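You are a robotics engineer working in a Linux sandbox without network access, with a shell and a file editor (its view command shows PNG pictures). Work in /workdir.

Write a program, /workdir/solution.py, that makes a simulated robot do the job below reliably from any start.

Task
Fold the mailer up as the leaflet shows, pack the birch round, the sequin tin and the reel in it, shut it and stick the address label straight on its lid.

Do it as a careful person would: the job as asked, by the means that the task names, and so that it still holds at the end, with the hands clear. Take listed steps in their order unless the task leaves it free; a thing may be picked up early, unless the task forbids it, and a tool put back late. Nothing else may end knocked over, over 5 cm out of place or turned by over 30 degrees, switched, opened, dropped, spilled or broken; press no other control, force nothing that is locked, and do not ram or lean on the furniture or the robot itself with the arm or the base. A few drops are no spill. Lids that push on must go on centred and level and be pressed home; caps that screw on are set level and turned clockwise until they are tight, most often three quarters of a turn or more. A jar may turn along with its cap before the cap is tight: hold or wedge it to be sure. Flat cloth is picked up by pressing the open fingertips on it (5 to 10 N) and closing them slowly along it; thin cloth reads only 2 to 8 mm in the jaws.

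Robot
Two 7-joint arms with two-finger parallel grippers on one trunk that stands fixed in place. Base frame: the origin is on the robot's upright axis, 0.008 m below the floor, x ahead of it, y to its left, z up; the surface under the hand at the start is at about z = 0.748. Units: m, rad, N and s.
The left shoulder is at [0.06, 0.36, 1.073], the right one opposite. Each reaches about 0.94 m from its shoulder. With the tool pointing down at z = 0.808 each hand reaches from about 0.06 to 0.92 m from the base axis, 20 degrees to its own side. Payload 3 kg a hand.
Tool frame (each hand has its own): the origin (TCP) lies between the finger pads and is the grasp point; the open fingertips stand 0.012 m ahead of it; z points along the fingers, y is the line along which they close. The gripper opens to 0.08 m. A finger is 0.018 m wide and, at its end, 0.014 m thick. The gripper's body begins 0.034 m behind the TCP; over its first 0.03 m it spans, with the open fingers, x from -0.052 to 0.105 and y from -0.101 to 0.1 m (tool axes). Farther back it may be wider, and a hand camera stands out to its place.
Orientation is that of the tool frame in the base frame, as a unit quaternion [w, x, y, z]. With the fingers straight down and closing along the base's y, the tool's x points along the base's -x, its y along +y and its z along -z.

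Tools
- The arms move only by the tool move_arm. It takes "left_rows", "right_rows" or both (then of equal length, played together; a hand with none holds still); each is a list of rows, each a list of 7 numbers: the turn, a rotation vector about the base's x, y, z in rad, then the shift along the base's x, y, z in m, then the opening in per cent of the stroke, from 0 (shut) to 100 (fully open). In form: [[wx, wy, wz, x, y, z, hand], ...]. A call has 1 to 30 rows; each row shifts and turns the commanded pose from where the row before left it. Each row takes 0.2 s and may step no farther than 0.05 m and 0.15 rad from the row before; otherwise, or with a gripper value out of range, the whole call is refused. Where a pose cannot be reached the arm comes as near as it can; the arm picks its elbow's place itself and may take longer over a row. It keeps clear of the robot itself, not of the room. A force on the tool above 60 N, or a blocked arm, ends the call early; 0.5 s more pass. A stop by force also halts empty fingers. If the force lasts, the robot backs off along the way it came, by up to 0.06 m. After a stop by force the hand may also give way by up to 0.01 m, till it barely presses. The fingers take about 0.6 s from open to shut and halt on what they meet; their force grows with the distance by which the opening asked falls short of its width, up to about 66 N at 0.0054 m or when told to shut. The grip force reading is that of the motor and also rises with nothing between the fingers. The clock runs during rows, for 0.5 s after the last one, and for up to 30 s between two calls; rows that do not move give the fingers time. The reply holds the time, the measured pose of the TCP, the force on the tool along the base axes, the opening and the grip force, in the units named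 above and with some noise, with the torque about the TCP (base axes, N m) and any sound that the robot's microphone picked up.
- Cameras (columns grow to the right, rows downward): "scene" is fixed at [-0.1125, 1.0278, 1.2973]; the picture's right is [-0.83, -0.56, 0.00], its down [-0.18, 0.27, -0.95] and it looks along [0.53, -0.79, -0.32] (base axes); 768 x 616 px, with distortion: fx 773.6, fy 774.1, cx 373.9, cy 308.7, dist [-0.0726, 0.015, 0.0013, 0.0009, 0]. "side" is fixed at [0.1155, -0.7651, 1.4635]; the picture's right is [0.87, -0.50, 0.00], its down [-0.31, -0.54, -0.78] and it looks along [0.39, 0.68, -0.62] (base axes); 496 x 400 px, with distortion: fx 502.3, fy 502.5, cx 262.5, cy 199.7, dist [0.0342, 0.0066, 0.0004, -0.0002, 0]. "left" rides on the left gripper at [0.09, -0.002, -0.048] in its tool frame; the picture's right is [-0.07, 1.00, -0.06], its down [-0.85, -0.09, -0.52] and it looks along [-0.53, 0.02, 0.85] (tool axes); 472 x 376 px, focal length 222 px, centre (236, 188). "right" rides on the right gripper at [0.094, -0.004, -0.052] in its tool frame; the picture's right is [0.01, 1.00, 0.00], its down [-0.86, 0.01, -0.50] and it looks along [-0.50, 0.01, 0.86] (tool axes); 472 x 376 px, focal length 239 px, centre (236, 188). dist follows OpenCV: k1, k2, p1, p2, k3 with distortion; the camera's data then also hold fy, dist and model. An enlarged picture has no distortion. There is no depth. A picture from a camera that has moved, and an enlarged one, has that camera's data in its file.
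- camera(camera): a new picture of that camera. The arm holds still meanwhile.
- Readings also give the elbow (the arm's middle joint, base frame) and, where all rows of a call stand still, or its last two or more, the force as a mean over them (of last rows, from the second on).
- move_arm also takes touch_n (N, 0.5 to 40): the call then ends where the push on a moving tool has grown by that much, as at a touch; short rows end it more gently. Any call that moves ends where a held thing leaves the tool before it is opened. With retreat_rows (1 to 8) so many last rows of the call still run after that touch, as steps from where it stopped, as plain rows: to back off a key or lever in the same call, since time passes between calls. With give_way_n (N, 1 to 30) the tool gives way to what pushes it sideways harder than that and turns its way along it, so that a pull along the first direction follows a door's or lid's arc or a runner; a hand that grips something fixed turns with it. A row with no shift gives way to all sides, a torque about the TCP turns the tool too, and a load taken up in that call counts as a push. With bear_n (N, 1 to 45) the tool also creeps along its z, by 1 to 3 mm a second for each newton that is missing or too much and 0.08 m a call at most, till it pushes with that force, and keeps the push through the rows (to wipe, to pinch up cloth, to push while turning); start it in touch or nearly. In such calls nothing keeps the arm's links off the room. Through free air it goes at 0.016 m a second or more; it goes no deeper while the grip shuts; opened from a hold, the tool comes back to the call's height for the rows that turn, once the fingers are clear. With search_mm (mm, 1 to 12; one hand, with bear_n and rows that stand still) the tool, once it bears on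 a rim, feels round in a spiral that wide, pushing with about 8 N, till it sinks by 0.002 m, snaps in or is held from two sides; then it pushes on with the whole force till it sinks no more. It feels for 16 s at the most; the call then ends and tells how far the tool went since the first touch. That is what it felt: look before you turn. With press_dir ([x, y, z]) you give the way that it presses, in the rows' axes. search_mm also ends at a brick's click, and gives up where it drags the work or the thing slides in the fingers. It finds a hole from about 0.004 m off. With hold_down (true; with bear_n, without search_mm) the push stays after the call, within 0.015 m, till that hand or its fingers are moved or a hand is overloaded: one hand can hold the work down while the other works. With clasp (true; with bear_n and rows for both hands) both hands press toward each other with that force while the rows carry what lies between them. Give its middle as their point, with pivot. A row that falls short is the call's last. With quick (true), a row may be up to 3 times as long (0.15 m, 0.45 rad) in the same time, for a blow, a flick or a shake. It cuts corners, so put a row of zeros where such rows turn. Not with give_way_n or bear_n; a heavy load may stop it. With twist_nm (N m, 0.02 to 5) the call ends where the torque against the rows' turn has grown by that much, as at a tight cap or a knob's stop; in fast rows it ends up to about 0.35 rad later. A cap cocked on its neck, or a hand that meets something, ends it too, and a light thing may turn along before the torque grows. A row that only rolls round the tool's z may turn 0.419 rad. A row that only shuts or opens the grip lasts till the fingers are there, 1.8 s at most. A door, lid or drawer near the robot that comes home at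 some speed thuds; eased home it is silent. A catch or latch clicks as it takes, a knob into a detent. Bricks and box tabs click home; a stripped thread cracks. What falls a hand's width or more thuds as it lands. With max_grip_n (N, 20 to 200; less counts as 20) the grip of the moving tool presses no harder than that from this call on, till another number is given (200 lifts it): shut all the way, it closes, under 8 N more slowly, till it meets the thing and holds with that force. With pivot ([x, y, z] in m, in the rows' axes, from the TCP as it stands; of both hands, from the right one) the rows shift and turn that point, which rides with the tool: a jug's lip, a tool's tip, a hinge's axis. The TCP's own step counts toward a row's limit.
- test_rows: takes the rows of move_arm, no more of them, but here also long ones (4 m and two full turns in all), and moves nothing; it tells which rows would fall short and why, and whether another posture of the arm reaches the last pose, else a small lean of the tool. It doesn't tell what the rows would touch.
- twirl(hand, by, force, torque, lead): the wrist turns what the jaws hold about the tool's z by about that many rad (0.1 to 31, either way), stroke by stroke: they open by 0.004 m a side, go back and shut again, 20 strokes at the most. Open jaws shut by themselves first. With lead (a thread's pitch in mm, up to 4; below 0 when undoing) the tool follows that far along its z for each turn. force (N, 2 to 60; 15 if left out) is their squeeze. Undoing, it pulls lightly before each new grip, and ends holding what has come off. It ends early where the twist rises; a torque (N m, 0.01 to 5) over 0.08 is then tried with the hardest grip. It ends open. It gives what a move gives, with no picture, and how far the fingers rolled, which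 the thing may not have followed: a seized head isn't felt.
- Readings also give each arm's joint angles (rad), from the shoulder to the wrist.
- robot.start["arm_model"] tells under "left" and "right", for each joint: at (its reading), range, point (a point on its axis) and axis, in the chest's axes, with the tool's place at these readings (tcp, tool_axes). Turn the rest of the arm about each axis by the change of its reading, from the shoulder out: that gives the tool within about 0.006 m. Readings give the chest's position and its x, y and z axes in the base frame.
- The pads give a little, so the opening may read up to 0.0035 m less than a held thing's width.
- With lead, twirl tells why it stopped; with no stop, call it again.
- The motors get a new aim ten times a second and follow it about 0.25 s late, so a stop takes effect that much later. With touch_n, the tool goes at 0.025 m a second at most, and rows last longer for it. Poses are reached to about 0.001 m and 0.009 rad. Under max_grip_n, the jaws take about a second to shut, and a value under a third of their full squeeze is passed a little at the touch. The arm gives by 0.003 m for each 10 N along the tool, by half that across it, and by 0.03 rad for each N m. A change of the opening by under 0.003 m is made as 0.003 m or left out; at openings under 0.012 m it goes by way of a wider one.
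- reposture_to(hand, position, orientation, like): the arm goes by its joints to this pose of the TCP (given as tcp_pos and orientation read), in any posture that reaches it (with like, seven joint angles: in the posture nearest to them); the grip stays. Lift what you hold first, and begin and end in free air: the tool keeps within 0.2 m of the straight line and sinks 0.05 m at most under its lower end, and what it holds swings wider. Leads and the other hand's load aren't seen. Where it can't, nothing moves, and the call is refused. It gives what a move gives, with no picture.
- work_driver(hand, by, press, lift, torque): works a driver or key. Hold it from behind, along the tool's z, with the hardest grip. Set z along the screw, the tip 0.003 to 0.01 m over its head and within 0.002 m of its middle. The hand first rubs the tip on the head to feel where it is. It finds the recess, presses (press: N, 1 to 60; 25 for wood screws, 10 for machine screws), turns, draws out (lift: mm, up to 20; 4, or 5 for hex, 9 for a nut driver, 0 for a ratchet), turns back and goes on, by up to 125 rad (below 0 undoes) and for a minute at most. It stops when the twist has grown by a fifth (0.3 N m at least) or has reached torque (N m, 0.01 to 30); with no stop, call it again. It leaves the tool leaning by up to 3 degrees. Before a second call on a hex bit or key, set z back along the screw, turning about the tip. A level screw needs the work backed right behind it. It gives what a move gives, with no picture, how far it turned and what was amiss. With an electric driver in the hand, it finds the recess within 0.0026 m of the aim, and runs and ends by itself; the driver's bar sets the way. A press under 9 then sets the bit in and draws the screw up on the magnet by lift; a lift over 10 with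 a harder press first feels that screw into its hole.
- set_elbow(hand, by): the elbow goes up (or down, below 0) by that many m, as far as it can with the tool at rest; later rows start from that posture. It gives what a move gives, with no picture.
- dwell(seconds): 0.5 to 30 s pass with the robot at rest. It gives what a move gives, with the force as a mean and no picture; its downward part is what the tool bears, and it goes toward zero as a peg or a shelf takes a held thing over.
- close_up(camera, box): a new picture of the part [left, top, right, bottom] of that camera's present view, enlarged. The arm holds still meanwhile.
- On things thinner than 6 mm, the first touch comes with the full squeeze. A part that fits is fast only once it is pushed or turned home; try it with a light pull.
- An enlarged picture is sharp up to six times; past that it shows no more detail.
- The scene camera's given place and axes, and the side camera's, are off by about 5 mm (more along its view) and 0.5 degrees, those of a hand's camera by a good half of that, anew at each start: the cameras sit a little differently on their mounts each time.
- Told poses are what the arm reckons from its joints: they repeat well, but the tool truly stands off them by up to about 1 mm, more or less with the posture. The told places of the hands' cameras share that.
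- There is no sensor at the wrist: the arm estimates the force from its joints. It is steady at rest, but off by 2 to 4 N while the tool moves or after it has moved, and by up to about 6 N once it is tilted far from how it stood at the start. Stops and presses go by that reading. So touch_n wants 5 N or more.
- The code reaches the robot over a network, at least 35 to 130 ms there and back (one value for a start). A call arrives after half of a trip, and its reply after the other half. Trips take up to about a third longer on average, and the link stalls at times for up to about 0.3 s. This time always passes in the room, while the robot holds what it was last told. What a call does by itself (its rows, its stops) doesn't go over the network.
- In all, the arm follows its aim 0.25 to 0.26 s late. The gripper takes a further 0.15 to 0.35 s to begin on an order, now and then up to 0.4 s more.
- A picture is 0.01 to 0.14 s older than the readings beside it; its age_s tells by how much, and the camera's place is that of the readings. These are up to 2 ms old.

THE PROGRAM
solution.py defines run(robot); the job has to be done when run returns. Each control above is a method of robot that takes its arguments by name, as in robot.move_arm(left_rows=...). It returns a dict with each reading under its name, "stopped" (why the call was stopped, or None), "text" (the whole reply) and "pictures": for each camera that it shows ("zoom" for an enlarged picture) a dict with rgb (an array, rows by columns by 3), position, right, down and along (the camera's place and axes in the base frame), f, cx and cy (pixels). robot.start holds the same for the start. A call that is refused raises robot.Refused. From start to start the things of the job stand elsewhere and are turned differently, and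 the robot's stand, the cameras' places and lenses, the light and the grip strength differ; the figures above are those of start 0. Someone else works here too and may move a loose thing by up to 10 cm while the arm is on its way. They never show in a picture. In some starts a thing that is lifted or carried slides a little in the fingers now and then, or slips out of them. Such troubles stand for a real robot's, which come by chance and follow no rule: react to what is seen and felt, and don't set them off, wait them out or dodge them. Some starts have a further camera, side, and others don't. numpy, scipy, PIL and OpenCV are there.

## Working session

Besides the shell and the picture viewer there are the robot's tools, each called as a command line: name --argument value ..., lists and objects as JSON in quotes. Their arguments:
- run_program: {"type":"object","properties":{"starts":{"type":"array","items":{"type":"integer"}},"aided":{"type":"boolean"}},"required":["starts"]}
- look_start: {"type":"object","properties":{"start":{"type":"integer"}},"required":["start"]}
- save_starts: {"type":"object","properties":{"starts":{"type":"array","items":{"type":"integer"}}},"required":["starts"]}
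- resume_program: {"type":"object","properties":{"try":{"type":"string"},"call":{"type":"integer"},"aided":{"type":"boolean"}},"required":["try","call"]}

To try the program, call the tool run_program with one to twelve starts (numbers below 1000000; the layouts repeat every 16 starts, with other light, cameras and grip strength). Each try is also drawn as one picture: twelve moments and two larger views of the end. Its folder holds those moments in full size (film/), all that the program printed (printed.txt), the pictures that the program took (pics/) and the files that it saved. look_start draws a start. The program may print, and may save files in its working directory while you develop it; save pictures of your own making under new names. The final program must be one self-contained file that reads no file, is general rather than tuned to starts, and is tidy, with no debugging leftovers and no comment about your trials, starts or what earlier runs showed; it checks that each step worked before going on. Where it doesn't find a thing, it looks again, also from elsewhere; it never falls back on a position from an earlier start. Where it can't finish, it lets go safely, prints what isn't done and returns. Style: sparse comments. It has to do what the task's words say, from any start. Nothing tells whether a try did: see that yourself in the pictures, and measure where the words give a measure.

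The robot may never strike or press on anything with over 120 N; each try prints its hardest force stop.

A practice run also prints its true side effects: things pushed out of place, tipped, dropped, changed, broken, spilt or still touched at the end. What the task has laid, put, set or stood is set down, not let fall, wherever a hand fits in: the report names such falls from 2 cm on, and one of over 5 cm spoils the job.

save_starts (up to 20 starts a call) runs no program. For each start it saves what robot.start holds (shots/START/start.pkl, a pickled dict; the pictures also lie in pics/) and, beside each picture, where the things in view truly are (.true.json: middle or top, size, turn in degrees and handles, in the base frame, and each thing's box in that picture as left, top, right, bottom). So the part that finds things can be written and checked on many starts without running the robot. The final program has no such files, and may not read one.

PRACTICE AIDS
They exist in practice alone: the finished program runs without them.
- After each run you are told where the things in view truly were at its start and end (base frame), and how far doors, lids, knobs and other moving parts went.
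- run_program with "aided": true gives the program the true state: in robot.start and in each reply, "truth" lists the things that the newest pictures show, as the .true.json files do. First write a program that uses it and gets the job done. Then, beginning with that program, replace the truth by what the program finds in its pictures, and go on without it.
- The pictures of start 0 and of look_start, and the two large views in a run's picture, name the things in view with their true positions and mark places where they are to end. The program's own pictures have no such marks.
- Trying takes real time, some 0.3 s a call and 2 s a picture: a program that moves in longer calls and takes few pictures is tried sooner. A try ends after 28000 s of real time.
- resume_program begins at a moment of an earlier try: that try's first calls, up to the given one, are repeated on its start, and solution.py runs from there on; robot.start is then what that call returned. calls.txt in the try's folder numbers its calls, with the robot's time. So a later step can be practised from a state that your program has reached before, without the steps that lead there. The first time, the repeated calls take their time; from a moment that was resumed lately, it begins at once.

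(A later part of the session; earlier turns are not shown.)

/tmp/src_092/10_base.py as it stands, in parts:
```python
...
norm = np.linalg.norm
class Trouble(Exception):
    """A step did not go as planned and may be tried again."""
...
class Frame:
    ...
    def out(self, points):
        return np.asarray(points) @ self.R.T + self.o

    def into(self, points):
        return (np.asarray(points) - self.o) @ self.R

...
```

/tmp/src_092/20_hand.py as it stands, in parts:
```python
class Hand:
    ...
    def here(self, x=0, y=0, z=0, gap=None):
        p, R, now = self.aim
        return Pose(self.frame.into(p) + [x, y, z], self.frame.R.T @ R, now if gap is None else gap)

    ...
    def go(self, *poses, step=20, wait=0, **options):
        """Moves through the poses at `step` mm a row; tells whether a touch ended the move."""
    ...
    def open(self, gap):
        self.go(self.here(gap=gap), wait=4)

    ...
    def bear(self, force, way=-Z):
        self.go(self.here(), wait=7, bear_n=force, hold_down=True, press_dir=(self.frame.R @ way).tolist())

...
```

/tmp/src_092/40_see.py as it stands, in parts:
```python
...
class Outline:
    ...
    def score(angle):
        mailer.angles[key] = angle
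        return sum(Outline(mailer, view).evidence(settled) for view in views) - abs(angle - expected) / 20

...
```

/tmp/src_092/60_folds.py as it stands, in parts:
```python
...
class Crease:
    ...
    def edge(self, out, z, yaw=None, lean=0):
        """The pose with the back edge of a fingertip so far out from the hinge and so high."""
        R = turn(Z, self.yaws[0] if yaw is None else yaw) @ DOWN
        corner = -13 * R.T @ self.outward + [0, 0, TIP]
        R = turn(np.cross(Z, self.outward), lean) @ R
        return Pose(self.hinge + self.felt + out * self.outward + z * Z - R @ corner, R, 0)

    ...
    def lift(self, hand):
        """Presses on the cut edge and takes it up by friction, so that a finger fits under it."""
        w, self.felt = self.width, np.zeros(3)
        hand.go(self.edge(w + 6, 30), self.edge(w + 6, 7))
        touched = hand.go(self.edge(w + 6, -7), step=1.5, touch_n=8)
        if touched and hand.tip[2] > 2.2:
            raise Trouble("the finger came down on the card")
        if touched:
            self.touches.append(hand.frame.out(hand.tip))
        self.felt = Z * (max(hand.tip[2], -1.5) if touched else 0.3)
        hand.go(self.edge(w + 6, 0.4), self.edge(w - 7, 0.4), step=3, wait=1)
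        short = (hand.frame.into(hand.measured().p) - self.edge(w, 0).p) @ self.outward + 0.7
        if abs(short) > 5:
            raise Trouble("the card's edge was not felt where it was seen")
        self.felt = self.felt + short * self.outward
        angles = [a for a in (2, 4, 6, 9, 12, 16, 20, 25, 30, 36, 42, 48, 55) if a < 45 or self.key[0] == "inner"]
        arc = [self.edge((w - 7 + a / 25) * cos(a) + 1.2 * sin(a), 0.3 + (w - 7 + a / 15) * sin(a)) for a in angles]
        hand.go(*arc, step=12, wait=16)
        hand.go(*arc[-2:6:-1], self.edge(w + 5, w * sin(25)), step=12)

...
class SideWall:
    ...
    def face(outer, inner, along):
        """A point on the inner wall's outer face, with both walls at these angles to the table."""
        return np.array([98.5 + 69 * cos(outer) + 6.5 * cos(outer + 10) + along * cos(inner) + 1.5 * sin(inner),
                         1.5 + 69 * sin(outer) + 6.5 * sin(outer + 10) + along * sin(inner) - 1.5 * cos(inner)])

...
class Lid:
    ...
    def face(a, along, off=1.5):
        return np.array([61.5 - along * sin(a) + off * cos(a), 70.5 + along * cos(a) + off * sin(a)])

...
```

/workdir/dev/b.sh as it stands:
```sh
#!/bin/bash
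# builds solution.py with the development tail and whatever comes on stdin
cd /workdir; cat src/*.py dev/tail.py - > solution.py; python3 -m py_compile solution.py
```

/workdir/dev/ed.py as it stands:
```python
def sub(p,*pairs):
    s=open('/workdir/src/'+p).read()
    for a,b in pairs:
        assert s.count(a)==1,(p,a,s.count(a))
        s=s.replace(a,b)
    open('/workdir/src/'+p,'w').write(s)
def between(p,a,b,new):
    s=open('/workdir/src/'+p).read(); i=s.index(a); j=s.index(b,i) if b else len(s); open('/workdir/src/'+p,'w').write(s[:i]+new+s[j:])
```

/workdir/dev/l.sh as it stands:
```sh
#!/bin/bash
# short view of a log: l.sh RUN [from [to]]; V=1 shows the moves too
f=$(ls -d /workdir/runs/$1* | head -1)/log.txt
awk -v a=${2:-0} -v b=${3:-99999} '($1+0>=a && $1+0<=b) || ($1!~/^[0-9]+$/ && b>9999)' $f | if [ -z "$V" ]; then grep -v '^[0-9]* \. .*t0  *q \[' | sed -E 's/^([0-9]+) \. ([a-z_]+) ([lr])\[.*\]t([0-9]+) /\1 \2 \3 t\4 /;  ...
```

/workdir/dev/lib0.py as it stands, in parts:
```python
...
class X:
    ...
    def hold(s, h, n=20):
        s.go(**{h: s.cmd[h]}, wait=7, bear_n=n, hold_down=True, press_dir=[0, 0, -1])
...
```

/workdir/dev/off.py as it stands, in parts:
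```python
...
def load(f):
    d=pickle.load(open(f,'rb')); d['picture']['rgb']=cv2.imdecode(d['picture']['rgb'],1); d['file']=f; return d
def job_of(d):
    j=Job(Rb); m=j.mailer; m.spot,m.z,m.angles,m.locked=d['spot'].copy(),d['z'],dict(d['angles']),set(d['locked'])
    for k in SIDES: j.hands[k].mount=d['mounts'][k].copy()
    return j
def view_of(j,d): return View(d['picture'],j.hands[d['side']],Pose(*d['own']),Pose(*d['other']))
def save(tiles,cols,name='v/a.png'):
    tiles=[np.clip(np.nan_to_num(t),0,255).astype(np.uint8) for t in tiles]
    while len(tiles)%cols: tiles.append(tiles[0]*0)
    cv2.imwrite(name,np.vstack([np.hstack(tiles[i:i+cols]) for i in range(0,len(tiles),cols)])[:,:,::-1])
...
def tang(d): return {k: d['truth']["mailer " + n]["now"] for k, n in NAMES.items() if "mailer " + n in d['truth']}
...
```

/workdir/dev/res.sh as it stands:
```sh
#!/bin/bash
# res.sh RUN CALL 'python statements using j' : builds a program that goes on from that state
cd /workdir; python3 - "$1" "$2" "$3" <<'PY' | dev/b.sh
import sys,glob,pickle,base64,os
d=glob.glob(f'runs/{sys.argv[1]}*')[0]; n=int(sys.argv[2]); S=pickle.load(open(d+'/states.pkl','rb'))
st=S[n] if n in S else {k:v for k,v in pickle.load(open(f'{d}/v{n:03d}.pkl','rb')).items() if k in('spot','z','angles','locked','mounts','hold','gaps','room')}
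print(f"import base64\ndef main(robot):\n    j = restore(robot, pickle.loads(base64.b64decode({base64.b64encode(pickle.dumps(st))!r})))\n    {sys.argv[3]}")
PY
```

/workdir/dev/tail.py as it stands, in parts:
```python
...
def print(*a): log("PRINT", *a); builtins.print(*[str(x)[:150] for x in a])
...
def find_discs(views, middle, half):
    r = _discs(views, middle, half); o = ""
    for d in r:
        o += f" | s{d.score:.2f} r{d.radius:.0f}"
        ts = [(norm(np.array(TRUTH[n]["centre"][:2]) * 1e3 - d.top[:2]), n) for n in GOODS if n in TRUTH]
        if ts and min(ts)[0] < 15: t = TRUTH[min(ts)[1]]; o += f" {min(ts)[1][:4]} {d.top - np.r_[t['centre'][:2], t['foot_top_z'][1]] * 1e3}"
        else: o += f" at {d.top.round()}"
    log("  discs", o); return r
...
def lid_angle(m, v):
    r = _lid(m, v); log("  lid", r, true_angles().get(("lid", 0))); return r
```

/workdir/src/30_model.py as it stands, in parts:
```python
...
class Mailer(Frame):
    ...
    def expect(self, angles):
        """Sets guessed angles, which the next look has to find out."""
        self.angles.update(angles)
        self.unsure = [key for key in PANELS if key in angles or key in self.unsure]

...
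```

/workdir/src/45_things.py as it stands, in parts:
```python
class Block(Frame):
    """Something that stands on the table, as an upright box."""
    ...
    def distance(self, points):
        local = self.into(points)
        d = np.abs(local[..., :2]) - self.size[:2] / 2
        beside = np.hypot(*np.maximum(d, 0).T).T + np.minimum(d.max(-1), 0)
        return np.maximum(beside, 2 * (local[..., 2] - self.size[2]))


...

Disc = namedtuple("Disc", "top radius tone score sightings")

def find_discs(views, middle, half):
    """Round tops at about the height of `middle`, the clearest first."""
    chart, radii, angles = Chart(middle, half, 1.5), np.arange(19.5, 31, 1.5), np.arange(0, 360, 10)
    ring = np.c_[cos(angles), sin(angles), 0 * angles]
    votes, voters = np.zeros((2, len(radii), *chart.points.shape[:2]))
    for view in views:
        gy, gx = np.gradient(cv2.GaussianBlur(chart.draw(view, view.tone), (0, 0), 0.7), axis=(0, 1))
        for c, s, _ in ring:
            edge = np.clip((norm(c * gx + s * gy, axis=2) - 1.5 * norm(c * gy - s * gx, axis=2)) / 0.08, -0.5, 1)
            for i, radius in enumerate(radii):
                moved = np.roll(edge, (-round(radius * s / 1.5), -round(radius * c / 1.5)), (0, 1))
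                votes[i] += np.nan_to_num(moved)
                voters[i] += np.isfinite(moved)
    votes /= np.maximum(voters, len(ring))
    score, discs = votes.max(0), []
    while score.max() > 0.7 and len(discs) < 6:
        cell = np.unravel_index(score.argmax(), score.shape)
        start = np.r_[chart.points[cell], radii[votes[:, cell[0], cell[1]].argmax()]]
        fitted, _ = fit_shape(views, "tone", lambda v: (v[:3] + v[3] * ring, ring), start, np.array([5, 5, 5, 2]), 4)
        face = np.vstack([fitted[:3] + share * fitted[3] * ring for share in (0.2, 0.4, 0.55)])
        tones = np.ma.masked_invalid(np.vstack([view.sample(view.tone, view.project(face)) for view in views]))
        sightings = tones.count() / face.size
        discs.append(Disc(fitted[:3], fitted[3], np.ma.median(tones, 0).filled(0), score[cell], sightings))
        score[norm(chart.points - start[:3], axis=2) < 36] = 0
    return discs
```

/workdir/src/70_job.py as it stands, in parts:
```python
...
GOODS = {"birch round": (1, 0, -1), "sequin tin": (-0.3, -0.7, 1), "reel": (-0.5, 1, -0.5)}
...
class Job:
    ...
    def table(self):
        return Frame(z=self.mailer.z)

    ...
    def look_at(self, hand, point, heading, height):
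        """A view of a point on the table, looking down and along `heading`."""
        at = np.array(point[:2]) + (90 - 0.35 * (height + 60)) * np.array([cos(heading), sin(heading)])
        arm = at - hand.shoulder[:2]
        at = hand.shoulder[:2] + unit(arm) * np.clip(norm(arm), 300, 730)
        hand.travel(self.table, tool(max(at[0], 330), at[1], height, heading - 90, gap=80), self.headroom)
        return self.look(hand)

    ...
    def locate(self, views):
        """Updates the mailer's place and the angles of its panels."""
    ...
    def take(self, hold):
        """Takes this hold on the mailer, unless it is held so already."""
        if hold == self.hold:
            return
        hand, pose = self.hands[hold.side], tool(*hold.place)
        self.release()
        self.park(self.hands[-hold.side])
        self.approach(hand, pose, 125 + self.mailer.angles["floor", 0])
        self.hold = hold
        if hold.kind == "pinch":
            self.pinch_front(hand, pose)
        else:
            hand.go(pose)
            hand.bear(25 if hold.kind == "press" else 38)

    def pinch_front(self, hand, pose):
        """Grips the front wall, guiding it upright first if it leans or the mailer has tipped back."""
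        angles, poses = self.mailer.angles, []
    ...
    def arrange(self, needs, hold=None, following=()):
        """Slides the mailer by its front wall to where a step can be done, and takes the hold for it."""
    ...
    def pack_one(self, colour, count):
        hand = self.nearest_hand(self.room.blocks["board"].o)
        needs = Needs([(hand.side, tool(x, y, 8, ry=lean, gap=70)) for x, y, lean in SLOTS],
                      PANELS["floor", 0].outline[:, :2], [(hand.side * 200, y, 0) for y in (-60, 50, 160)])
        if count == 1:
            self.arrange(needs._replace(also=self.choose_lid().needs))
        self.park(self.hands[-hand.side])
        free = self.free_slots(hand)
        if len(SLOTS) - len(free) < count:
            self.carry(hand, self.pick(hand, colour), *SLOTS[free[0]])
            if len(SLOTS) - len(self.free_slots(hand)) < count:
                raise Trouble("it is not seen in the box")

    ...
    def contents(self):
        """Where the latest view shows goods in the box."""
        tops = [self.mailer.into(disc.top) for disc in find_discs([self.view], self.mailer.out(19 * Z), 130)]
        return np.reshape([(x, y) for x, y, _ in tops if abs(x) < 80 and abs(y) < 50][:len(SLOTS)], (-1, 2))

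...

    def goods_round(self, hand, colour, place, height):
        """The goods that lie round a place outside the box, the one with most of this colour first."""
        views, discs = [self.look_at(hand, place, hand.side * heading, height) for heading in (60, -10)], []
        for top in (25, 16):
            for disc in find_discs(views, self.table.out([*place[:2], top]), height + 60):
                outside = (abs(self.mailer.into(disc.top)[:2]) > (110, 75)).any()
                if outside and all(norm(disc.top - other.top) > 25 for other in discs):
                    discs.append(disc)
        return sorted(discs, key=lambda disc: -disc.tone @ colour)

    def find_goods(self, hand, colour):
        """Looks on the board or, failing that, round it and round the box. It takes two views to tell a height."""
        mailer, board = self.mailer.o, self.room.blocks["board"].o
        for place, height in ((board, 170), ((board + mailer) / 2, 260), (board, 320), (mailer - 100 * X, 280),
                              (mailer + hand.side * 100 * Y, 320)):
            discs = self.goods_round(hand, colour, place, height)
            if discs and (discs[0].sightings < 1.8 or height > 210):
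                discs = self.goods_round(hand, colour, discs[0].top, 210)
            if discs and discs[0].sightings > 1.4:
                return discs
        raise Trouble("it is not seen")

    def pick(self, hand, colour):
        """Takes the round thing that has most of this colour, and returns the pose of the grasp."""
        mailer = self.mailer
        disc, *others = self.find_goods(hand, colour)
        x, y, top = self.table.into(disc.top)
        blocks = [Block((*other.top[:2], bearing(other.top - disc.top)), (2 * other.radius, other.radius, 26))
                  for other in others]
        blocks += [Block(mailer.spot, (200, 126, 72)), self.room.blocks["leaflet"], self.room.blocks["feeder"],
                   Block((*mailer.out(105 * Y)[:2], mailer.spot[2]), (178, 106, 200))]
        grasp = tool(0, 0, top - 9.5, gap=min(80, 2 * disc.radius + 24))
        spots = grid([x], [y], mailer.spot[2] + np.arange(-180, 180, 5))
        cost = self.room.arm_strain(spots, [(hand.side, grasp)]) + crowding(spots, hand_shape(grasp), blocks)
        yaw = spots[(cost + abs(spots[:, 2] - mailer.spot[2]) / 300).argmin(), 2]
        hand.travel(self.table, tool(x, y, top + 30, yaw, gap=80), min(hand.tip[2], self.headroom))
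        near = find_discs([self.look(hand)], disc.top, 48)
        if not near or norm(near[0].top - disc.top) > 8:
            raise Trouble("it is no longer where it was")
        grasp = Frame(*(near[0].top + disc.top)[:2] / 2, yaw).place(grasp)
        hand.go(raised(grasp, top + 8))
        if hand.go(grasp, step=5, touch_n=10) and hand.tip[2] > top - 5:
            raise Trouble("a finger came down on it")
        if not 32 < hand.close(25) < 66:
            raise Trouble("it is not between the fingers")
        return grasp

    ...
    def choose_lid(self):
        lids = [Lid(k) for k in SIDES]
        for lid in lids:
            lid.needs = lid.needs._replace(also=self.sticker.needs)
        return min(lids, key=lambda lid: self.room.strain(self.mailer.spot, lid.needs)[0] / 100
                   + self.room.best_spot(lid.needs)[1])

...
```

```bash
cd /workdir; grep -h "passed its limit" runs/08[3-9]*/log.txt runs/07*/log.txt | grep -v PRINT | cut -c1-110
cat > /tmp/e.py <<'E'
exec(open('dev/ed.py').read())
sub('45_things.py',('"top radius tone score sightings"','"top radius tone sightings"'),
('''        sightings = tones.count() / face.size
        discs.append(Disc(fitted[:3], fitted[3], np.ma.median(tones, 0).filled(0), score[cell], sightings))
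''','''        discs.append(Disc(fitted[:3], fitted[3], np.ma.median(tones, 0).filled(0), tones.count() / face.size))
'''))
E
python3 /tmp/e.py; sed -i 's/s{d.score:.2f}/n{d.sightings:.1f}/' dev/tail.py
cat > /tmp/t1.py <<'E'
exec(open('dev/off.py').read())
from multiprocessing import Pool
def one(r):
    o=[]; prev=None
    for f in sorted(glob.glob(r+'/v*.pkl')):
        d=load(f)
        if 'seat_lid' in d['who']:
            j=job_of(d); j.view=view_of(j,d); j.mailer.expect({("lid",0):88})
            try: j.locate([j.view]); o.append(f"lid {tang(d)['lid',0]:.0f}:{len(j.contents())},{lid_angle(j.mailer,j.view)}")
            except Trouble: o.append(f"lid {tang(d)['lid',0]:.0f}:T")
        if 'find_goods' in d['who']:
            if prev is None: prev=d; continue
            j=job_of(d); b=d['room'][1]['board'][0]
            o.append('/'.join(f"{x.sightings:.1f}" for x in find_discs([view_of(j,prev),view_of(j,d)],np.r_[b[:2],d['z']+25],230))); prev=None
    return r[5:]+' '+' '.join(o)
with Pool(4) as p:
    for l in p.map(one,sorted(glob.glob('runs/08[3-9]*')+glob.glob('runs/09*'))): print(l)
E
OMP_NUM_THREADS=1 python3 /tmp/t1.py 2>&1 | tail -40
```

```text
122 . lift r[259.4   0.6   0.3] F[1 1 0] w9.9 M[ 451  -20 -100]t0  stopped in row 8 (right hand): the force on
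69 . fold l[ -70.5 -148.6   22. ] F[1 1 1] w0.0 M[ 473 -155  -90]t0  stopped in row 11 (left hand): the force 
114 . bear l[-71.6 105.    5.1] F[0 0 1] w79.9 M[ 390 -126  -70]t0  stopped in row 3 (left hand): the force on
39 . lift l[ -69.7 -150.1    0.3] F[0 0 1] w10.1 M[479 -68 -87]t0  stopped in row 8 (left hand): the force on 
083_start112 2.0/2.0/2.0 2.0/2.0 2.0 lid 91:0,91.0 lid 91:0,92.0
083_start113 1.1/2.0/2.0 1.1/2.0 1.1 lid 91:0,92.0 lid 92:0,91.0
083_start114 2.0/2.0/2.0 2.0/2.0 2.0 lid 91:0,91.0 lid 91:0,91.0
083_start116 
083_start119 1.0/2.0/2.0 1.0/2.0 2.0 lid 91:0,91.0 lid 91:0,91.0
083_start121 2.0/2.0/2.0 2.0/2.0 2.0 lid 91:0,92.0 lid 91:0,91.0
083_start122 2.0/2.0/2.0 2.0/2.0 2.0/2.0 2.0 lid 52:0,None
083_start123 2.0/2.0/2.0 2.0/2.0 2.0 lid 91:0,92.0 lid 91:0,92.0
083_start124 2.0/1.5/2.0 2.0/1.5 1.6 lid 91:0,92.0 lid 91:0,92.0
083_start125 2.0/2.0/2.0 2.0/2.0 2.0 lid 91:0,91.0 lid 91:0,92.0
084_start122 lid 52:0,None lid 91:0,92.0
085_start116 
086_start128 2.0/2.0/2.0 2.0/2.0 2.0 lid -48:3,92.0 lid 91:0,91.0 lid 91:0,91.0
086_start130 2.0/2.0/2.0 2.0/2.0 2.0 lid 91:0,92.0 lid 91:0,92.0
086_start131 2.0/2.0 2.0  1.0 lid -48:3,92.0 lid 91:0,92.0 lid 91:0,92.0
086_start132 2.0/2.0/2.0 2.0/2.0 2.0 lid 91:0,91.0 lid 91:0,91.0
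086_start133 2.0/2.0/2.0 2.0/2.0 2.0 lid 88:0,88.0 lid 91:0,92.0
086_start134 2.0/2.0/2.0 2.0/2.0 2.0 lid 91:0,92.0 lid 91:0,91.0
086_start135 1.0/2.0/2.0 1.0/2.0 2.0 lid 91:0,91.0 lid 91:0,91.0
086_start138 2.0/2.0/2.0 2.0/2.0 2.0
086_start142 
086_start143 2.0/2.0/2.0 2.0/2.0 2.0 lid 91:0,91.0 lid 91:0,92.0
087_start142 
088_start116 
089_start132 
090_start138 lid 91:0,92.0
091_start133 lid 91:0,91.0
092_start129 1.7/2.0/2.0 1.8/2.0 1.7 lid 91:0,91.0 lid 91:0,92.0
092_start137 2.0/2.0/2.0 2.0/2.0 2.0 lid 91:0,91.0 lid 91:0,91.0
092_start139 2.0/2.0/2.0 2.0/2.0 2.0 lid 91:0,91.0 lid 91:0,92.0
092_start140 2.0/2.0/2.0 2.0/2.0 2.0 lid 91:0,92.0 lid 91:0,92.0
092_start141 2.0/2.0/2.0 2.0/2.0 2.0 lid 91:0,91.0 lid 91:0,91.0
092_start147 2.0/2.0 2.0  1.0 lid 91:0,90.0
092_start148 2.0/2.0/2.0 2.0/2.0 1.0/2.0 1.0/2.0 1.0/2.0 1.0/2.0 1.0/2.0
092_start150 2.0/2.0/2.0 2.0/2.0 2.0 2.0 lid 91:0,91.0 lid 91:0,91.0
092_start154 2.0/2.0/2.0 2.0/2.0/2.0 2.0/2.0 2.0 lid 91:0,92.0 lid 91:0,92.0
092_start158 1.5/2.0/2.0 1.5/2.0 1.6 lid 91:0,91.0 lid 91:0,92.0
```

```bash
cd /workdir; V=1 dev/l.sh 092_start147 385 412 | cut -c1-140; cat > /tmp/t1.py <<'E'
exec(open('dev/off.py').read())
T=[]
for f in sorted(glob.glob('runs/092_start147/v*.pkl')):
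    d=load(f)
    if 'find_goods' in d['who']: T.append(d['picture']['rgb']); last=d
print(last['room'][1]['board'], {n:last['truth'][n]['centre'] for n in GOODS})
save(T[-4:],2)
E
python3 /tmp/t1.py
```

```text
385 . travel l[-0.7 13.8 134.8] F[4 -2 0] w80.1 M[451 51 -95]t0
386 fit 0.88 err [0.3 -0.5 -0.1] LWT:90/83 LIW:90/96 RLW:93/89
387 . approach l[-0.3 14.2 134.5] F[4 -2 0] w80.1 M[451 51 -95]t0
387 discs | s1.00 r22 sequ [-1. -0.4 -0.1] | s1.00 r25 birc [0.3 -1.2 0.4]
387 == packing the reel cpu 84
388 . travel l[-0.3 14.3 134.6] F[3 -2 0] w80.1 M[451 51 -95]t0
389 fit 0.85 err [0.2 -0.6 -0.1] LWT:90/83 LIW:90/96 RLW:93/89
390 . approach l[0.8 14.1 135.5] F[2 -4 1] w80.1 M[451 51 -95]t0
390 discs | s1.00 r22 sequ [-0.9 -0.8 0.1] | s1.00 r25 birc [0.5 -1. 0.1]
391 . rise l[464.6 48.9 239.1] F[-2 -2 1] w80.1 M[451 51 -95]t0
392 . travel l[526.7 377.9 239.2] F[-4 -2 0] w80.1 M[451 51 -95]t0
393 . travel l[526.5 377.8 169.8] F[-1 -1 3] w80.1 M[451 51 -95]t0
395 . rise l[526.8 377.7 239.3] F[-2 -3 2] w80.1 M[451 51 -95]t0
396 . travel l[530.7 386.7 239. ] F[-3 -1 2] w80.1 M[451 51 -95]t0
397 . travel l[530.6 386.6 170.1] F[-3 -3 4] w80.1 M[451 51 -95]t0
398 discs 
398 discs 
399 . rise l[530.1 386.7 239.7] F[-3 -2 1] w80.1 M[451 51 -95]t0
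400 . travel l[475.8 236.8 259.9] F[-2 -2 2] w80.1 M[451 51 -95]t0
402 . travel l[464.5 214.1 259.4] F[-3 -2 2] w80.1 M[451 51 -95]t0
403 discs | s1.00 r22 sequ [-0.1 5.5 3.7] | s0.92 r23 reel [1.3 -2.3 0.3] | s0.90 r25 birc [-0.1 1.3 3. ]
403 discs | s1.00 r22 sequ [-0.1 -0.7 -3.5] | s0.93 r24 reel [2.5 4.9 -8.7] | s0.88 r25 birc [0.5 -1.2 -1.1]
404 . travel l[415.8 444. 238.7] F[-3 -5 -1] w80.1 M[451 51 -95]t0
405 . travel l[415.4 444.1 53.9] F[-1 -4 1] w80.1 M[451 51 -95]t0
406 discs | s0.84 r22 reel [-0.2 -0.1 0.3]
407 . pick l[414.9 445.5 33.2] F[-4 -3 1] w72.0 M[451 51 -95]t0
408 . pick l[415. 445.2 15.2] F[-2 -2 0] w68.9 M[451 51 -95]t0
409 . close l[415.1 445.3 15.2] F[-2 -2 0] w43.7 M[451 51 -95]t0
410 . carry l[414.7 445.3 44.5] F[-2 -2 1] w43.7 M[451 51 -95]t0
411 . rise l[-391. -71.5 96.1] F[2 -2 1] w43.7 M[451 51 -95]t0
412 . carry l[3.7 -30.8 94.1] F[1 -1 2] w43.7 M[451 51 -95]t0
(array([ 521.8,  385.6, -112.4]), array([109.8, 262. ,  26. ])) {'birch round': [0.434, 0.095, 0.753], 'sequin tin': [0.424, 0.009, 0.753], 'reel': [0.414, 0.447, 0.758]}
```

View /workdir/v/a.png

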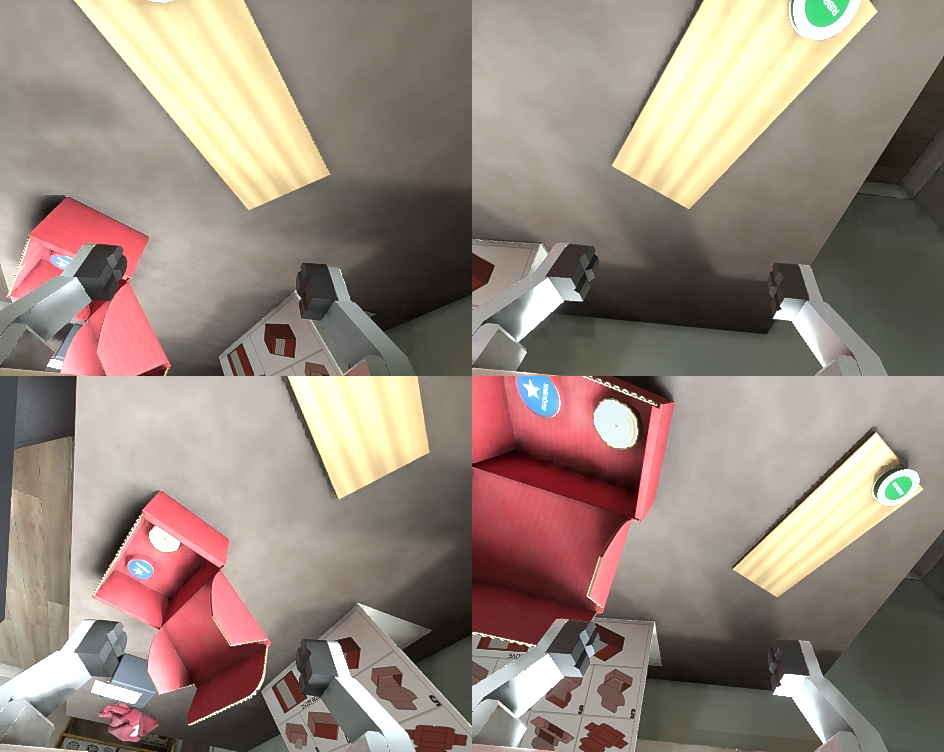

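```bash
cd /workdir; cat > /tmp/e.py <<'E'
exec(open('dev/ed.py').read())
between('70_job.py','    def goods_round(self, hand, colour, place, height):','    def pick(self, hand, colour):','''    def goods_round(self, hand, colour, place, height):
        """The goods that lie round a place outside the box, the one with most of this colour first."""
        views, discs = [self.look_at(hand, place, hand.side * heading, height) for heading in (60, -10)], []
        for top, on_board in ((25, True), (16, False)):
            for disc in find_discs(views, self.table.out([*place[:2], top]), height + 60):
                outside = (abs(self.mailer.into(disc.top)[:2]) > (110, 75)).any()
                likely = (self.room.blocks["board"].distance(disc.top * [1, 1, 0]) < 0) == on_board
                if outside and (disc.sightings > 1.4 or likely) and all(norm(disc.top - d.top) > 25 for d in discs):
                    discs.append(disc)
        return sorted(discs, key=lambda disc: -disc.tone @ colour)

    def find_goods(self, hand, colour):
        """Looks on the board or, failing that, round it and round the box. It takes two views to tell a height."""
        mailer, board = self.mailer.o, self.room.blocks["board"].o
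        for place, height in ((board, 190), ((board + mailer) / 2, 260), (board, 320), (mailer - 100 * X, 280),
                              (mailer + hand.side * 100 * Y, 320)):
            discs = self.goods_round(hand, colour, place, height)
            if discs and (discs[0].sightings < 1.4 or height > 210):
                discs = self.goods_round(hand, colour, discs[0].top, 210)
            if discs:
                return discs
        raise Trouble("it is not seen")

''')
sub('70_job.py',('''            hand.go(pose)
            hand.bear(25 if hold.kind == "press" else 38)
''','''            hand.go(pose)
            if hold.kind == "press":
                hand.go(hand.here(z=-14), step=1.2, touch_n=8)
            hand.bear(25 if hold.kind == "press" else 38)
'''))
sub('60_folds.py',('hand.go(self.edge(w + 6, -7), step=1.5, touch_n=8)','hand.go(self.edge(w + 6, -7), step=0.8, touch_n=8)'))
E
grep -c "on_board" src/70_job.py; python3 /tmp/e.py; grep -n "on_board\|step=0.8\|z=-14" src/*.py; V=1 dev/l.sh 083_start119 62 70 | cut -c1-140; grep -h "\. lift" runs/092_start1[23]*/log.txt | awk 'NR%5==2' | cut -c1-70 | head -20
```

```text
0
src/60_folds.py:63:        touched = hand.go(self.edge(w + 6, -7), step=0.8, touch_n=8)
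src/70_job.py:186:                hand.go(hand.here(z=-14), step=1.2, touch_n=8)
src/70_job.py:411:        for top, on_board in ((25, True), (16, False)):
src/70_job.py:414:                likely = (self.room.blocks["board"].distance(disc.top * [1, 1, 0]) < 0) == on_board
62 fit 0.66 err [1.2 -0.4 -0.5] RFE:-30/-0
63 . approach r[85.3 32.9 125.8] F[1 0 0] w79.9 M[473 -155 -90]t0
64 . take r[85.2 33. 9.2] F[-1 -1 0] w79.9 M[473 -155 -90]t0
65 . bear r[85.2 32.8 2.8] F[1 -8 25] w79.9 M[473 -155 -90]t0
66 . travel l[-70.6 -150.3 125.9] F[0 1 0] w0.0 M[473 -155 -90]t0
67 fit 0.82 err [-0.5 -2. -0.6] RFE:-30/-0
68 . approach l[-70. -149.6 125.3] F[-1 2 0] w0.0 M[473 -155 -90]t0
69 . fold l[-70.5 -148.6 22. ] F[1 1 1] w0.0 M[473 -155 -90]t0 stopped in row 11 (left hand): the force on the tool passed its limit at 60 N
69 PRINT folding the front wall: stopped in row 11 (left hand): the force on the tool passed its limit at 60 N (the readings are from after 
39 . lift l[ -70.1 -150.     0. ] F[1 0 0] w0.0 M[ 508  -32 -124]t0  q
69 . lift r[ 50.  331.4   0.5] F[ 1 -1  2] w0.0 M[431 -31 -95]t0  q [ 
83 . lift r[165.6 202.1   0.4] F[-1 -3  2] w0.0 M[431 -31 -96]t0  q [ 
97 . lift r[170.7  87.3   0.6] F[ 2  0 -1] w0.0 M[432 -30 -95]t0  q [ 
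122 . lift r[259.   -0.9   0.5] F[0 0 1] w0.0 M[579 -72 -71]t0  q [ 0.
154 . lift l[-166.9  201.9   -0. ] F[0 0 1] w0.0 M[582 -70 -71]t0  q [
168 . lift l[-170.4   87.9   -0.3] F[ 0 -2  1] w0.0 M[583 -70 -71]t0  
190 . lift l[-259.3   -0.1    0.1] F[1 1 0] w0.0 M[583 -72 -71]t0  q [
39 . lift l[ -70.5 -149.8    0.3] F[0 0 0] w0.0 M[ 561  -32 -112]t0  q
69 . lift r[ 49.3 332.5   0.2] F[0 1 1] w0.0 M[ 490  -41 -110]t0  q [ 
99 . lift r[166.3 202.9   0.2] F[0 0 2] w0.0 M[501 -30 -90]t0  q [ 0.1
113 . lift r[170.9  88.2   0.3] F[0 0 1] w0.0 M[502 -31 -89]t0  q [ 0.
137 . lift r[260.    0.2   0.3] F[1 0 0] w0.0 M[470 -30 -90]t0  q [ 0.
168 . lift l[-166.1  202.5    0.5] F[-1 -1  1] w0.0 M[470 -30 -90]t0  
182 . lift l[-171.    87.9    0.8] F[-1 -1 -1] w0.0 M[471 -30 -90]t0  
205 . lift l[-259.6    0.6    0.3] F[-1  0 -1] w0.0 M[479 -70 -90]t0  
39 . lift l[ -70.3 -150.4    0.8] F[ 1  0 -1] w0.0 M[ 566  -18 -124]t0
71 . lift l[-49.8 331.8   0.8] F[-2 -3  4] w0.0 M[459  10 -75]t0  q [ 
85 . lift l[-166.6  201.8    0.5] F[-1  0  0] w0.0 M[459   9 -75]t0  q
99 . lift l[-171.1   88.1    0.8] F[1 0 0] w0.0 M[460  10 -75]t0  q [ 
```

```bash
cd /workdir; dev/res.sh 092_start148 358 'j.attempt("packing the sequin tin", j.pack_one, GOODS["sequin tin"], 2); j.attempt("reel", j.pack_one, GOODS["reel"], 3); j.shut(); j.label(); j.let_go()'; tail -2 solution.py | cut -c1-200
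```

```text
    j = restore(robot, pickle.loads(base64.b64decode(b'gASVLgcAAAAAAAB9lCiMBHNwb3SUjBZudW1weS5fY29yZS5tdWx0aWFycmF5lIwMX3JlY29uc3RydWN0lJOUjAVudW1weZSMB25kYXJyYXmUk5RLAIWUQwFilIeUUpQoSwFLA4WUaAWMBWR0e
    j.attempt("packing the sequin tin", j.pack_one, GOODS["sequin tin"], 2); j.attempt("reel", j.pack_one, GOODS["reel"], 3); j.shut(); j.label(); j.let_go()
```

resume_program --try "092_start148" --call 357 --aided true

```text
start 148: the program crashed; ended at 1087 s after 158 calls; force stops 0; side effects: post box left roll is still touched; post tin was dropped, not set down; sequin tin was let fall 7 cm into its place; picture: runs/093_start148/film.png
truly, at the start (base frame, m): mailer middle [0.448, -0.058, 0.734], turned -92.0 degrees; birch round middle [0.649, 0.358, 0.749], turned -47.0 degrees; mailer inside top [0.452, -0.058, 0.736], turned -92.0 degrees; sequin tin middle [0.571, 0.342, 0.75], turned -124.0 degrees; reel middle [0.507, 0.307, 0.75], turned 167.0 degrees; address label middle [0.461, -0.363, 0.808], turned -97.0 degrees; goods board middle [0.588, 0.319, 0.737], turned 117.0 degrees; mailer right back ear middle [0.538, -0.183, 0.734], turned to 0.0 degrees (shut 90.0, open 0.0); mailer right outer wall middle [0.443, -0.191, 0.734], turned to 0.0 degrees (shut 90.0, open 0.0); mailer left inner wall middle [0.455, 0.15, 0.734], turned to 0.0 degrees (shut 90.0, open 0.0); mailer back wall middle [0.544, -0.061, 0.734], turned to -0.0 degrees (shut 90.0, open 0.0); mailer right wall top middle [0.442, -0.228, 0.734], turned to 0.0 degrees (shut 90.0, open 0.0); mailer left wall top middle [0.454, 0.113, 0.734], turned to 0.0 degrees (shut 90.0, open 0.0); mailer right inner wall middle [0.44, -0.266, 0.734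], turned to 0.0 degrees (shut 90.0, open 0.0); mailer right lid wing middle [0.635, -0.177, 0.734], turned to 0.0 degrees (shut 90.0, open 0.0); mailer right front ear middle [0.349, -0.177, 0.734], turned to -0.0 degrees (shut 90.0, open 0.0)
truly, at the end (base frame, m): mailer middle [0.48, 0.0, 0.734], turned -90.0 degrees; birch round middle [0.46, 0.042, 0.744], turned -47.0 degrees; mailer inside top [0.484, 0.0, 0.736], turned -90.0 degrees; sequin tin middle [0.454, 0.145, 0.741], turned -121.0 degrees; reel middle [0.507, 0.307, 0.75], turned 167.0 degrees; address label middle [0.461, -0.363, 0.808], turned -97.0 degrees; mailer left front ear middle [0.446, 0.095, 0.768], turned to 89.6 degrees (shut 90.0, open 0.0); mailer left outer wall middle [0.48, 0.099, 0.769], turned to 89.6 degrees (shut 90.0, open 0.0); mailer left inner wall middle [0.48, 0.091, 0.77], turned to 91.1 degrees (shut 90.0, open 0.0); mailer left wall top middle [0.48, 0.095, 0.804], turned to 88.3 degrees (shut 90.0, open 0.0); mailer left back ear middle [0.514, 0.095, 0.768], turned to 89.5 degrees (shut 90.0, open 0.0); mailer front wall middle [0.419, 0.0, 0.769], turned to 90.1 degrees (shut 90.0, open 0.0); mailer left lid wing middle [0.57, 0.086, 0.863], turned to 92.7 degrees (shut 90.0, open 0.0); mailer back wall middle [0.542, 0.0, 0.769], turned to 89.3 degrees (shut 90.0, open 0.0); mailer lid middle [0.587, 0.0, 0.843], turned to -47.8 degrees (shut 90.0, open 0.0); goods board middle [0.588, 0.319, 0.737], turned 117.0 degrees
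truly, parts that move: mailer right back ear turns from 90 (shut) to 0 (open) degrees: 0 at the start, 0 to 144.2 on the way, 89.5 at the end; mailer right outer wall turns from 90 (shut) to 0 (open) degrees: 0 at the start, 0 to 90.4 on the way, 89.6 at the end; mailer left inner wall turns from 90 (shut) to 0 (open) degrees: 0 at the start, 0 to 129 on the way, 91.1 at the end; mailer back wall turns from 90 (shut) to 0 (open) degrees: -0 at the start, -0.1 to 91.5 on the way, 89.3 at the end; mailer right wall top turns from 90 (shut) to 0 (open) degrees: 0 at the start, 0 to 88.4 on the way, 88.4 at the end; mailer left wall top turns from 90 (shut) to 0 (open) degrees: 0 at the start, 0 to 89 on the way, 88.3 at the end; mailer right inner wall turns from 90 (shut) to 0 (open) degrees: 0 at the start, 0 to 129.5 on the way, 91 at the end; mailer right lid wing turns from 90 (shut) to 0 (open) degrees: 0 at the start, 0 to 156.6 on the way, 92.8 at the end
packing the sequin tin: a finger came down on it
packing the sequin tin: a finger came down on it
packing the sequin tin: a finger came down on it
packing the sequin tin: a finger came down on it
GiveUp('packing the sequin tin')
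```

```bash
cd /workdir; V=1 dev/l.sh 093_start148 0 200 | grep "discs\|pick\|PRINT" | cut -c1-140 | head -24
```

```text
7 discs | n1.0 r26 birc [-0.5 -0.8 1.2]
15 discs | n1.0 r21 sequ [3. 11.4 9.2] | n2.0 r25 reel [0.5 0.3 -0.2]
15 discs | n1.0 r21 sequ [-0.6 2.4 0.6] | n2.0 r25 reel [0.5 0.2 -1.2]
23 discs | n2.0 r23 sequ [-0.2 0.1 2.1] | n2.0 r25 reel [0.6 0. -1.2] | n2.0 r25 birc [-0.7 1.3 2.5]
23 discs | n2.0 r23 sequ [0.5 0. -0.2] | n2.0 r25 reel [1.7 1.2 -3.6] | n2.0 r26 birc [0.9 -0.7 -1.6]
26 discs | n1.0 r20 sequ [0.6 2.2 1.9]
27 . pick l[455. 146.3 25.4] F[-1 -2 0] w70.1 M[480 2 -90]t0
28 . pick l[455. 146.4 15.4] F[-1 0 2] w70.1 M[480 2 -90]t0
28 PRINT packing the sequin tin: a finger came down on it
48 discs | n1.0 r26 birc [-0.3 -0.7 1.3]
56 discs | n1.0 r21 sequ [3.5 11.3 8.5] | n2.0 r25 reel [0.6 0.3 -0.7]
56 discs | n1.0 r22 sequ [-0.7 2. -0.2] | n2.0 r25 reel [0.5 0.2 -1.4]
64 discs | n2.0 r23 sequ [0.1 0.3 1.5] | n2.0 r25 reel [0.7 0.1 -1.2] | n2.0 r25 birc [-0.6 1.6 2.9]
64 discs | n2.0 r23 sequ [0.6 0.1 -0.4] | n2.0 r26 reel [1.8 1.4 -3.6] | n2.0 r26 birc [0.8 -0.4 -1.4]
67 discs | n1.0 r20 sequ [0.5 1.4 1.1]
68 . pick l[453.7 147. 24.5] F[0 -2 0] w70.1 M[480 2 -90]t0
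69 . pick l[455.3 146.3 15.4] F[-3 0 5] w70.1 M[480 1 -90]t0
69 PRINT packing the sequin tin: a finger came down on it
93 discs | n1.0 r25 birc [-0.5 -0.3 0.9]
101 discs | n1.0 r21 sequ [3.6 11.9 9.2] | n2.0 r25 reel [0.5 0.5 0.1]
101 discs | n1.0 r22 sequ [-0.3 3.4 1.2] | n2.0 r25 reel [0.4 0.3 -1.1]
109 discs | n2.0 r23 sequ [0. 0.2 1.6] | n2.0 r25 reel [-0. -0.6 -0.1] | n2.0 r25 birc [-0.9 1.4 2.2]
109 discs | n2.0 r23 sequ [0.4 0. -0. ] | n2.0 r25 reel [1. 0.5 -2.4] | n2.0 r26 birc [0.1 -0.1 -1.1]
112 discs | n1.0 r20 sequ [0.9 1.2 1.2]
```

```bash
cd /workdir; cat > /tmp/e.py <<'E'
exec(open('dev/ed.py').read())
sub('70_job.py',('''        if count == 1:
            self.arrange(needs._replace(also=self.choose_lid().needs))
''','''        if count == 1 or "stray" in self.room.blocks:
            self.arrange(needs._replace(also=self.choose_lid().needs))
            self.room.blocks.pop("stray", None)
'''),
('''        x, y, top = self.table.into(disc.top)
''','''        (x, y, top), box = self.table.into(disc.top), Block(mailer.spot, (200, 126, 72))
        if box.distance([x, y, 0]) < 57:
            self.room.blocks["stray"] = Block((x, y, mailer.spot[2]), (100, 100, top))
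            raise Trouble("it lies too near the box, which has to make way")
'''),
('''[Block(mailer.spot, (200, 126, 72)), self.room''','''[box, self.room'''))
E
python3 /tmp/e.py; dev/res.sh 092_start148 358 'j.attempt("packing the sequin tin", j.pack_one, GOODS["sequin tin"], 2); j.attempt("reel", j.pack_one, GOODS["reel"], 3); j.shut(); j.label(); j.let_go()'
```

```text
(no output)
```

resume_program --try "092_start148" --call 357 --aided true

```text
start 148: the program ran to its end; ended at 1269 s after 220 calls; force stops 0; side effects: none; picture: runs/094_start148/film.png
truly, at the start (base frame, m): mailer middle [0.448, -0.058, 0.734], turned -92.0 degrees; birch round middle [0.649, 0.358, 0.749], turned -47.0 degrees; mailer inside top [0.452, -0.058, 0.736], turned -92.0 degrees; sequin tin middle [0.571, 0.342, 0.75], turned -124.0 degrees; reel middle [0.507, 0.307, 0.75], turned 167.0 degrees; address label middle [0.461, -0.363, 0.808], turned -97.0 degrees; goods board middle [0.588, 0.319, 0.737], turned 117.0 degrees; mailer right back ear middle [0.538, -0.183, 0.734], turned to 0.0 degrees (shut 90.0, open 0.0); mailer right outer wall middle [0.443, -0.191, 0.734], turned to 0.0 degrees (shut 90.0, open 0.0); mailer left inner wall middle [0.455, 0.15, 0.734], turned to 0.0 degrees (shut 90.0, open 0.0); mailer back wall middle [0.544, -0.061, 0.734], turned to -0.0 degrees (shut 90.0, open 0.0); mailer right wall top middle [0.442, -0.228, 0.734], turned to 0.0 degrees (shut 90.0, open 0.0); mailer left wall top middle [0.454, 0.113, 0.734], turned to 0.0 degrees (shut 90.0, open 0.0); mailer right inner wall middle [0.44, -0.266, 0.734], turned to 0.0 degrees (shut 90.0, open 0.0); mailer right lid wing middle [0.635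, -0.177, 0.734], turned to 0.0 degrees (shut 90.0, open 0.0); mailer right front ear middle [0.349, -0.177, 0.734], turned to -0.0 degrees (shut 90.0, open 0.0)
truly, at the end (base frame, m): reel middle [0.514, -0.032, 0.745], turned -178.0 degrees; address label middle [0.499, -0.049, 0.803], turned -90.0 degrees; label feeder middle [0.487, -0.367, 0.77], turned -97.0 degrees; goods board middle [0.588, 0.319, 0.737], turned 117.0 degrees; mailer left wall top middle [0.498, 0.067, 0.804], turned to 88.4 degrees (shut 90.0, open 0.0); mailer right wall top middle [0.499, -0.123, 0.804], turned to 88.3 degrees (shut 90.0, open 0.0); mailer left outer wall middle [0.498, 0.07, 0.769], turned to 89.6 degrees (shut 90.0, open 0.0); mailer left inner wall middle [0.498, 0.063, 0.77], turned to 91.0 degrees (shut 90.0, open 0.0); mailer right outer wall middle [0.499, -0.127, 0.769], turned to 89.6 degrees (shut 90.0, open 0.0); mailer left lid wing middle [0.499, 0.058, 0.775], turned to 92.6 degrees (shut 90.0, open 0.0); mailer right lid wing middle [0.5, -0.114, 0.775], turned to 92.7 degrees (shut 90.0, open 0.0); mailer lid middle [0.499, -0.028, 0.801], turned to 91.2 degrees (shut 90.0, open 0.0); mailer front wall middle [0.437, -0.028, 0.769], turned to 89.4 degrees (shut 90.0, open 0.0); mailer tuck flap middle [0.44, -0.028, 0.768], turned to 88.4 degrees (shut 90.0, open 0.0); mailer back wall middle [0.56, -0.028, 0.769], turned to 91.0 degrees (shut 90.0, open 0.0)
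truly, parts that move: mailer right back ear turns from 90 (shut) to 0 (open) degrees: 0 at the start, 0 to 89.6 on the way, 89.6 at the end; mailer right outer wall turns from 90 (shut) to 0 (open) degrees: 0 at the start, 0 to 89.6 on the way, 89.6 at the end; mailer left inner wall turns from 90 (shut) to 0 (open) degrees: 0 at the start, 0 to 91 on the way, 91 at the end; mailer back wall turns from 90 (shut) to 0 (open) degrees: -0 at the start, -0 to 91.1 on the way, 91 at the end; mailer right wall top turns from 90 (shut) to 0 (open) degrees: 0 at the start, 0 to 88.4 on the way, 88.3 at the end; mailer left wall top turns from 90 (shut) to 0 (open) degrees: 0 at the start, 0 to 88.5 on the way, 88.4 at the end; mailer right inner wall turns from 90 (shut) to 0 (open) degrees: 0 at the start, 0 to 91.1 on the way, 91.1 at the end; mailer right lid wing turns from 90 (shut) to 0 (open) degrees: 0 at the start, 0 to 92.8 on the way, 92.7 at the end
packing the sequin tin: it lies too near the box, which has to make way
```

```bash
cd /workdir; dev/b.sh </dev/null; rm -rf /tmp/src_095; cp -r src /tmp/src_095; df -h /workdir | tail -1
```

```text
/dev/vda        252G  4.5G   77G   6% /
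```

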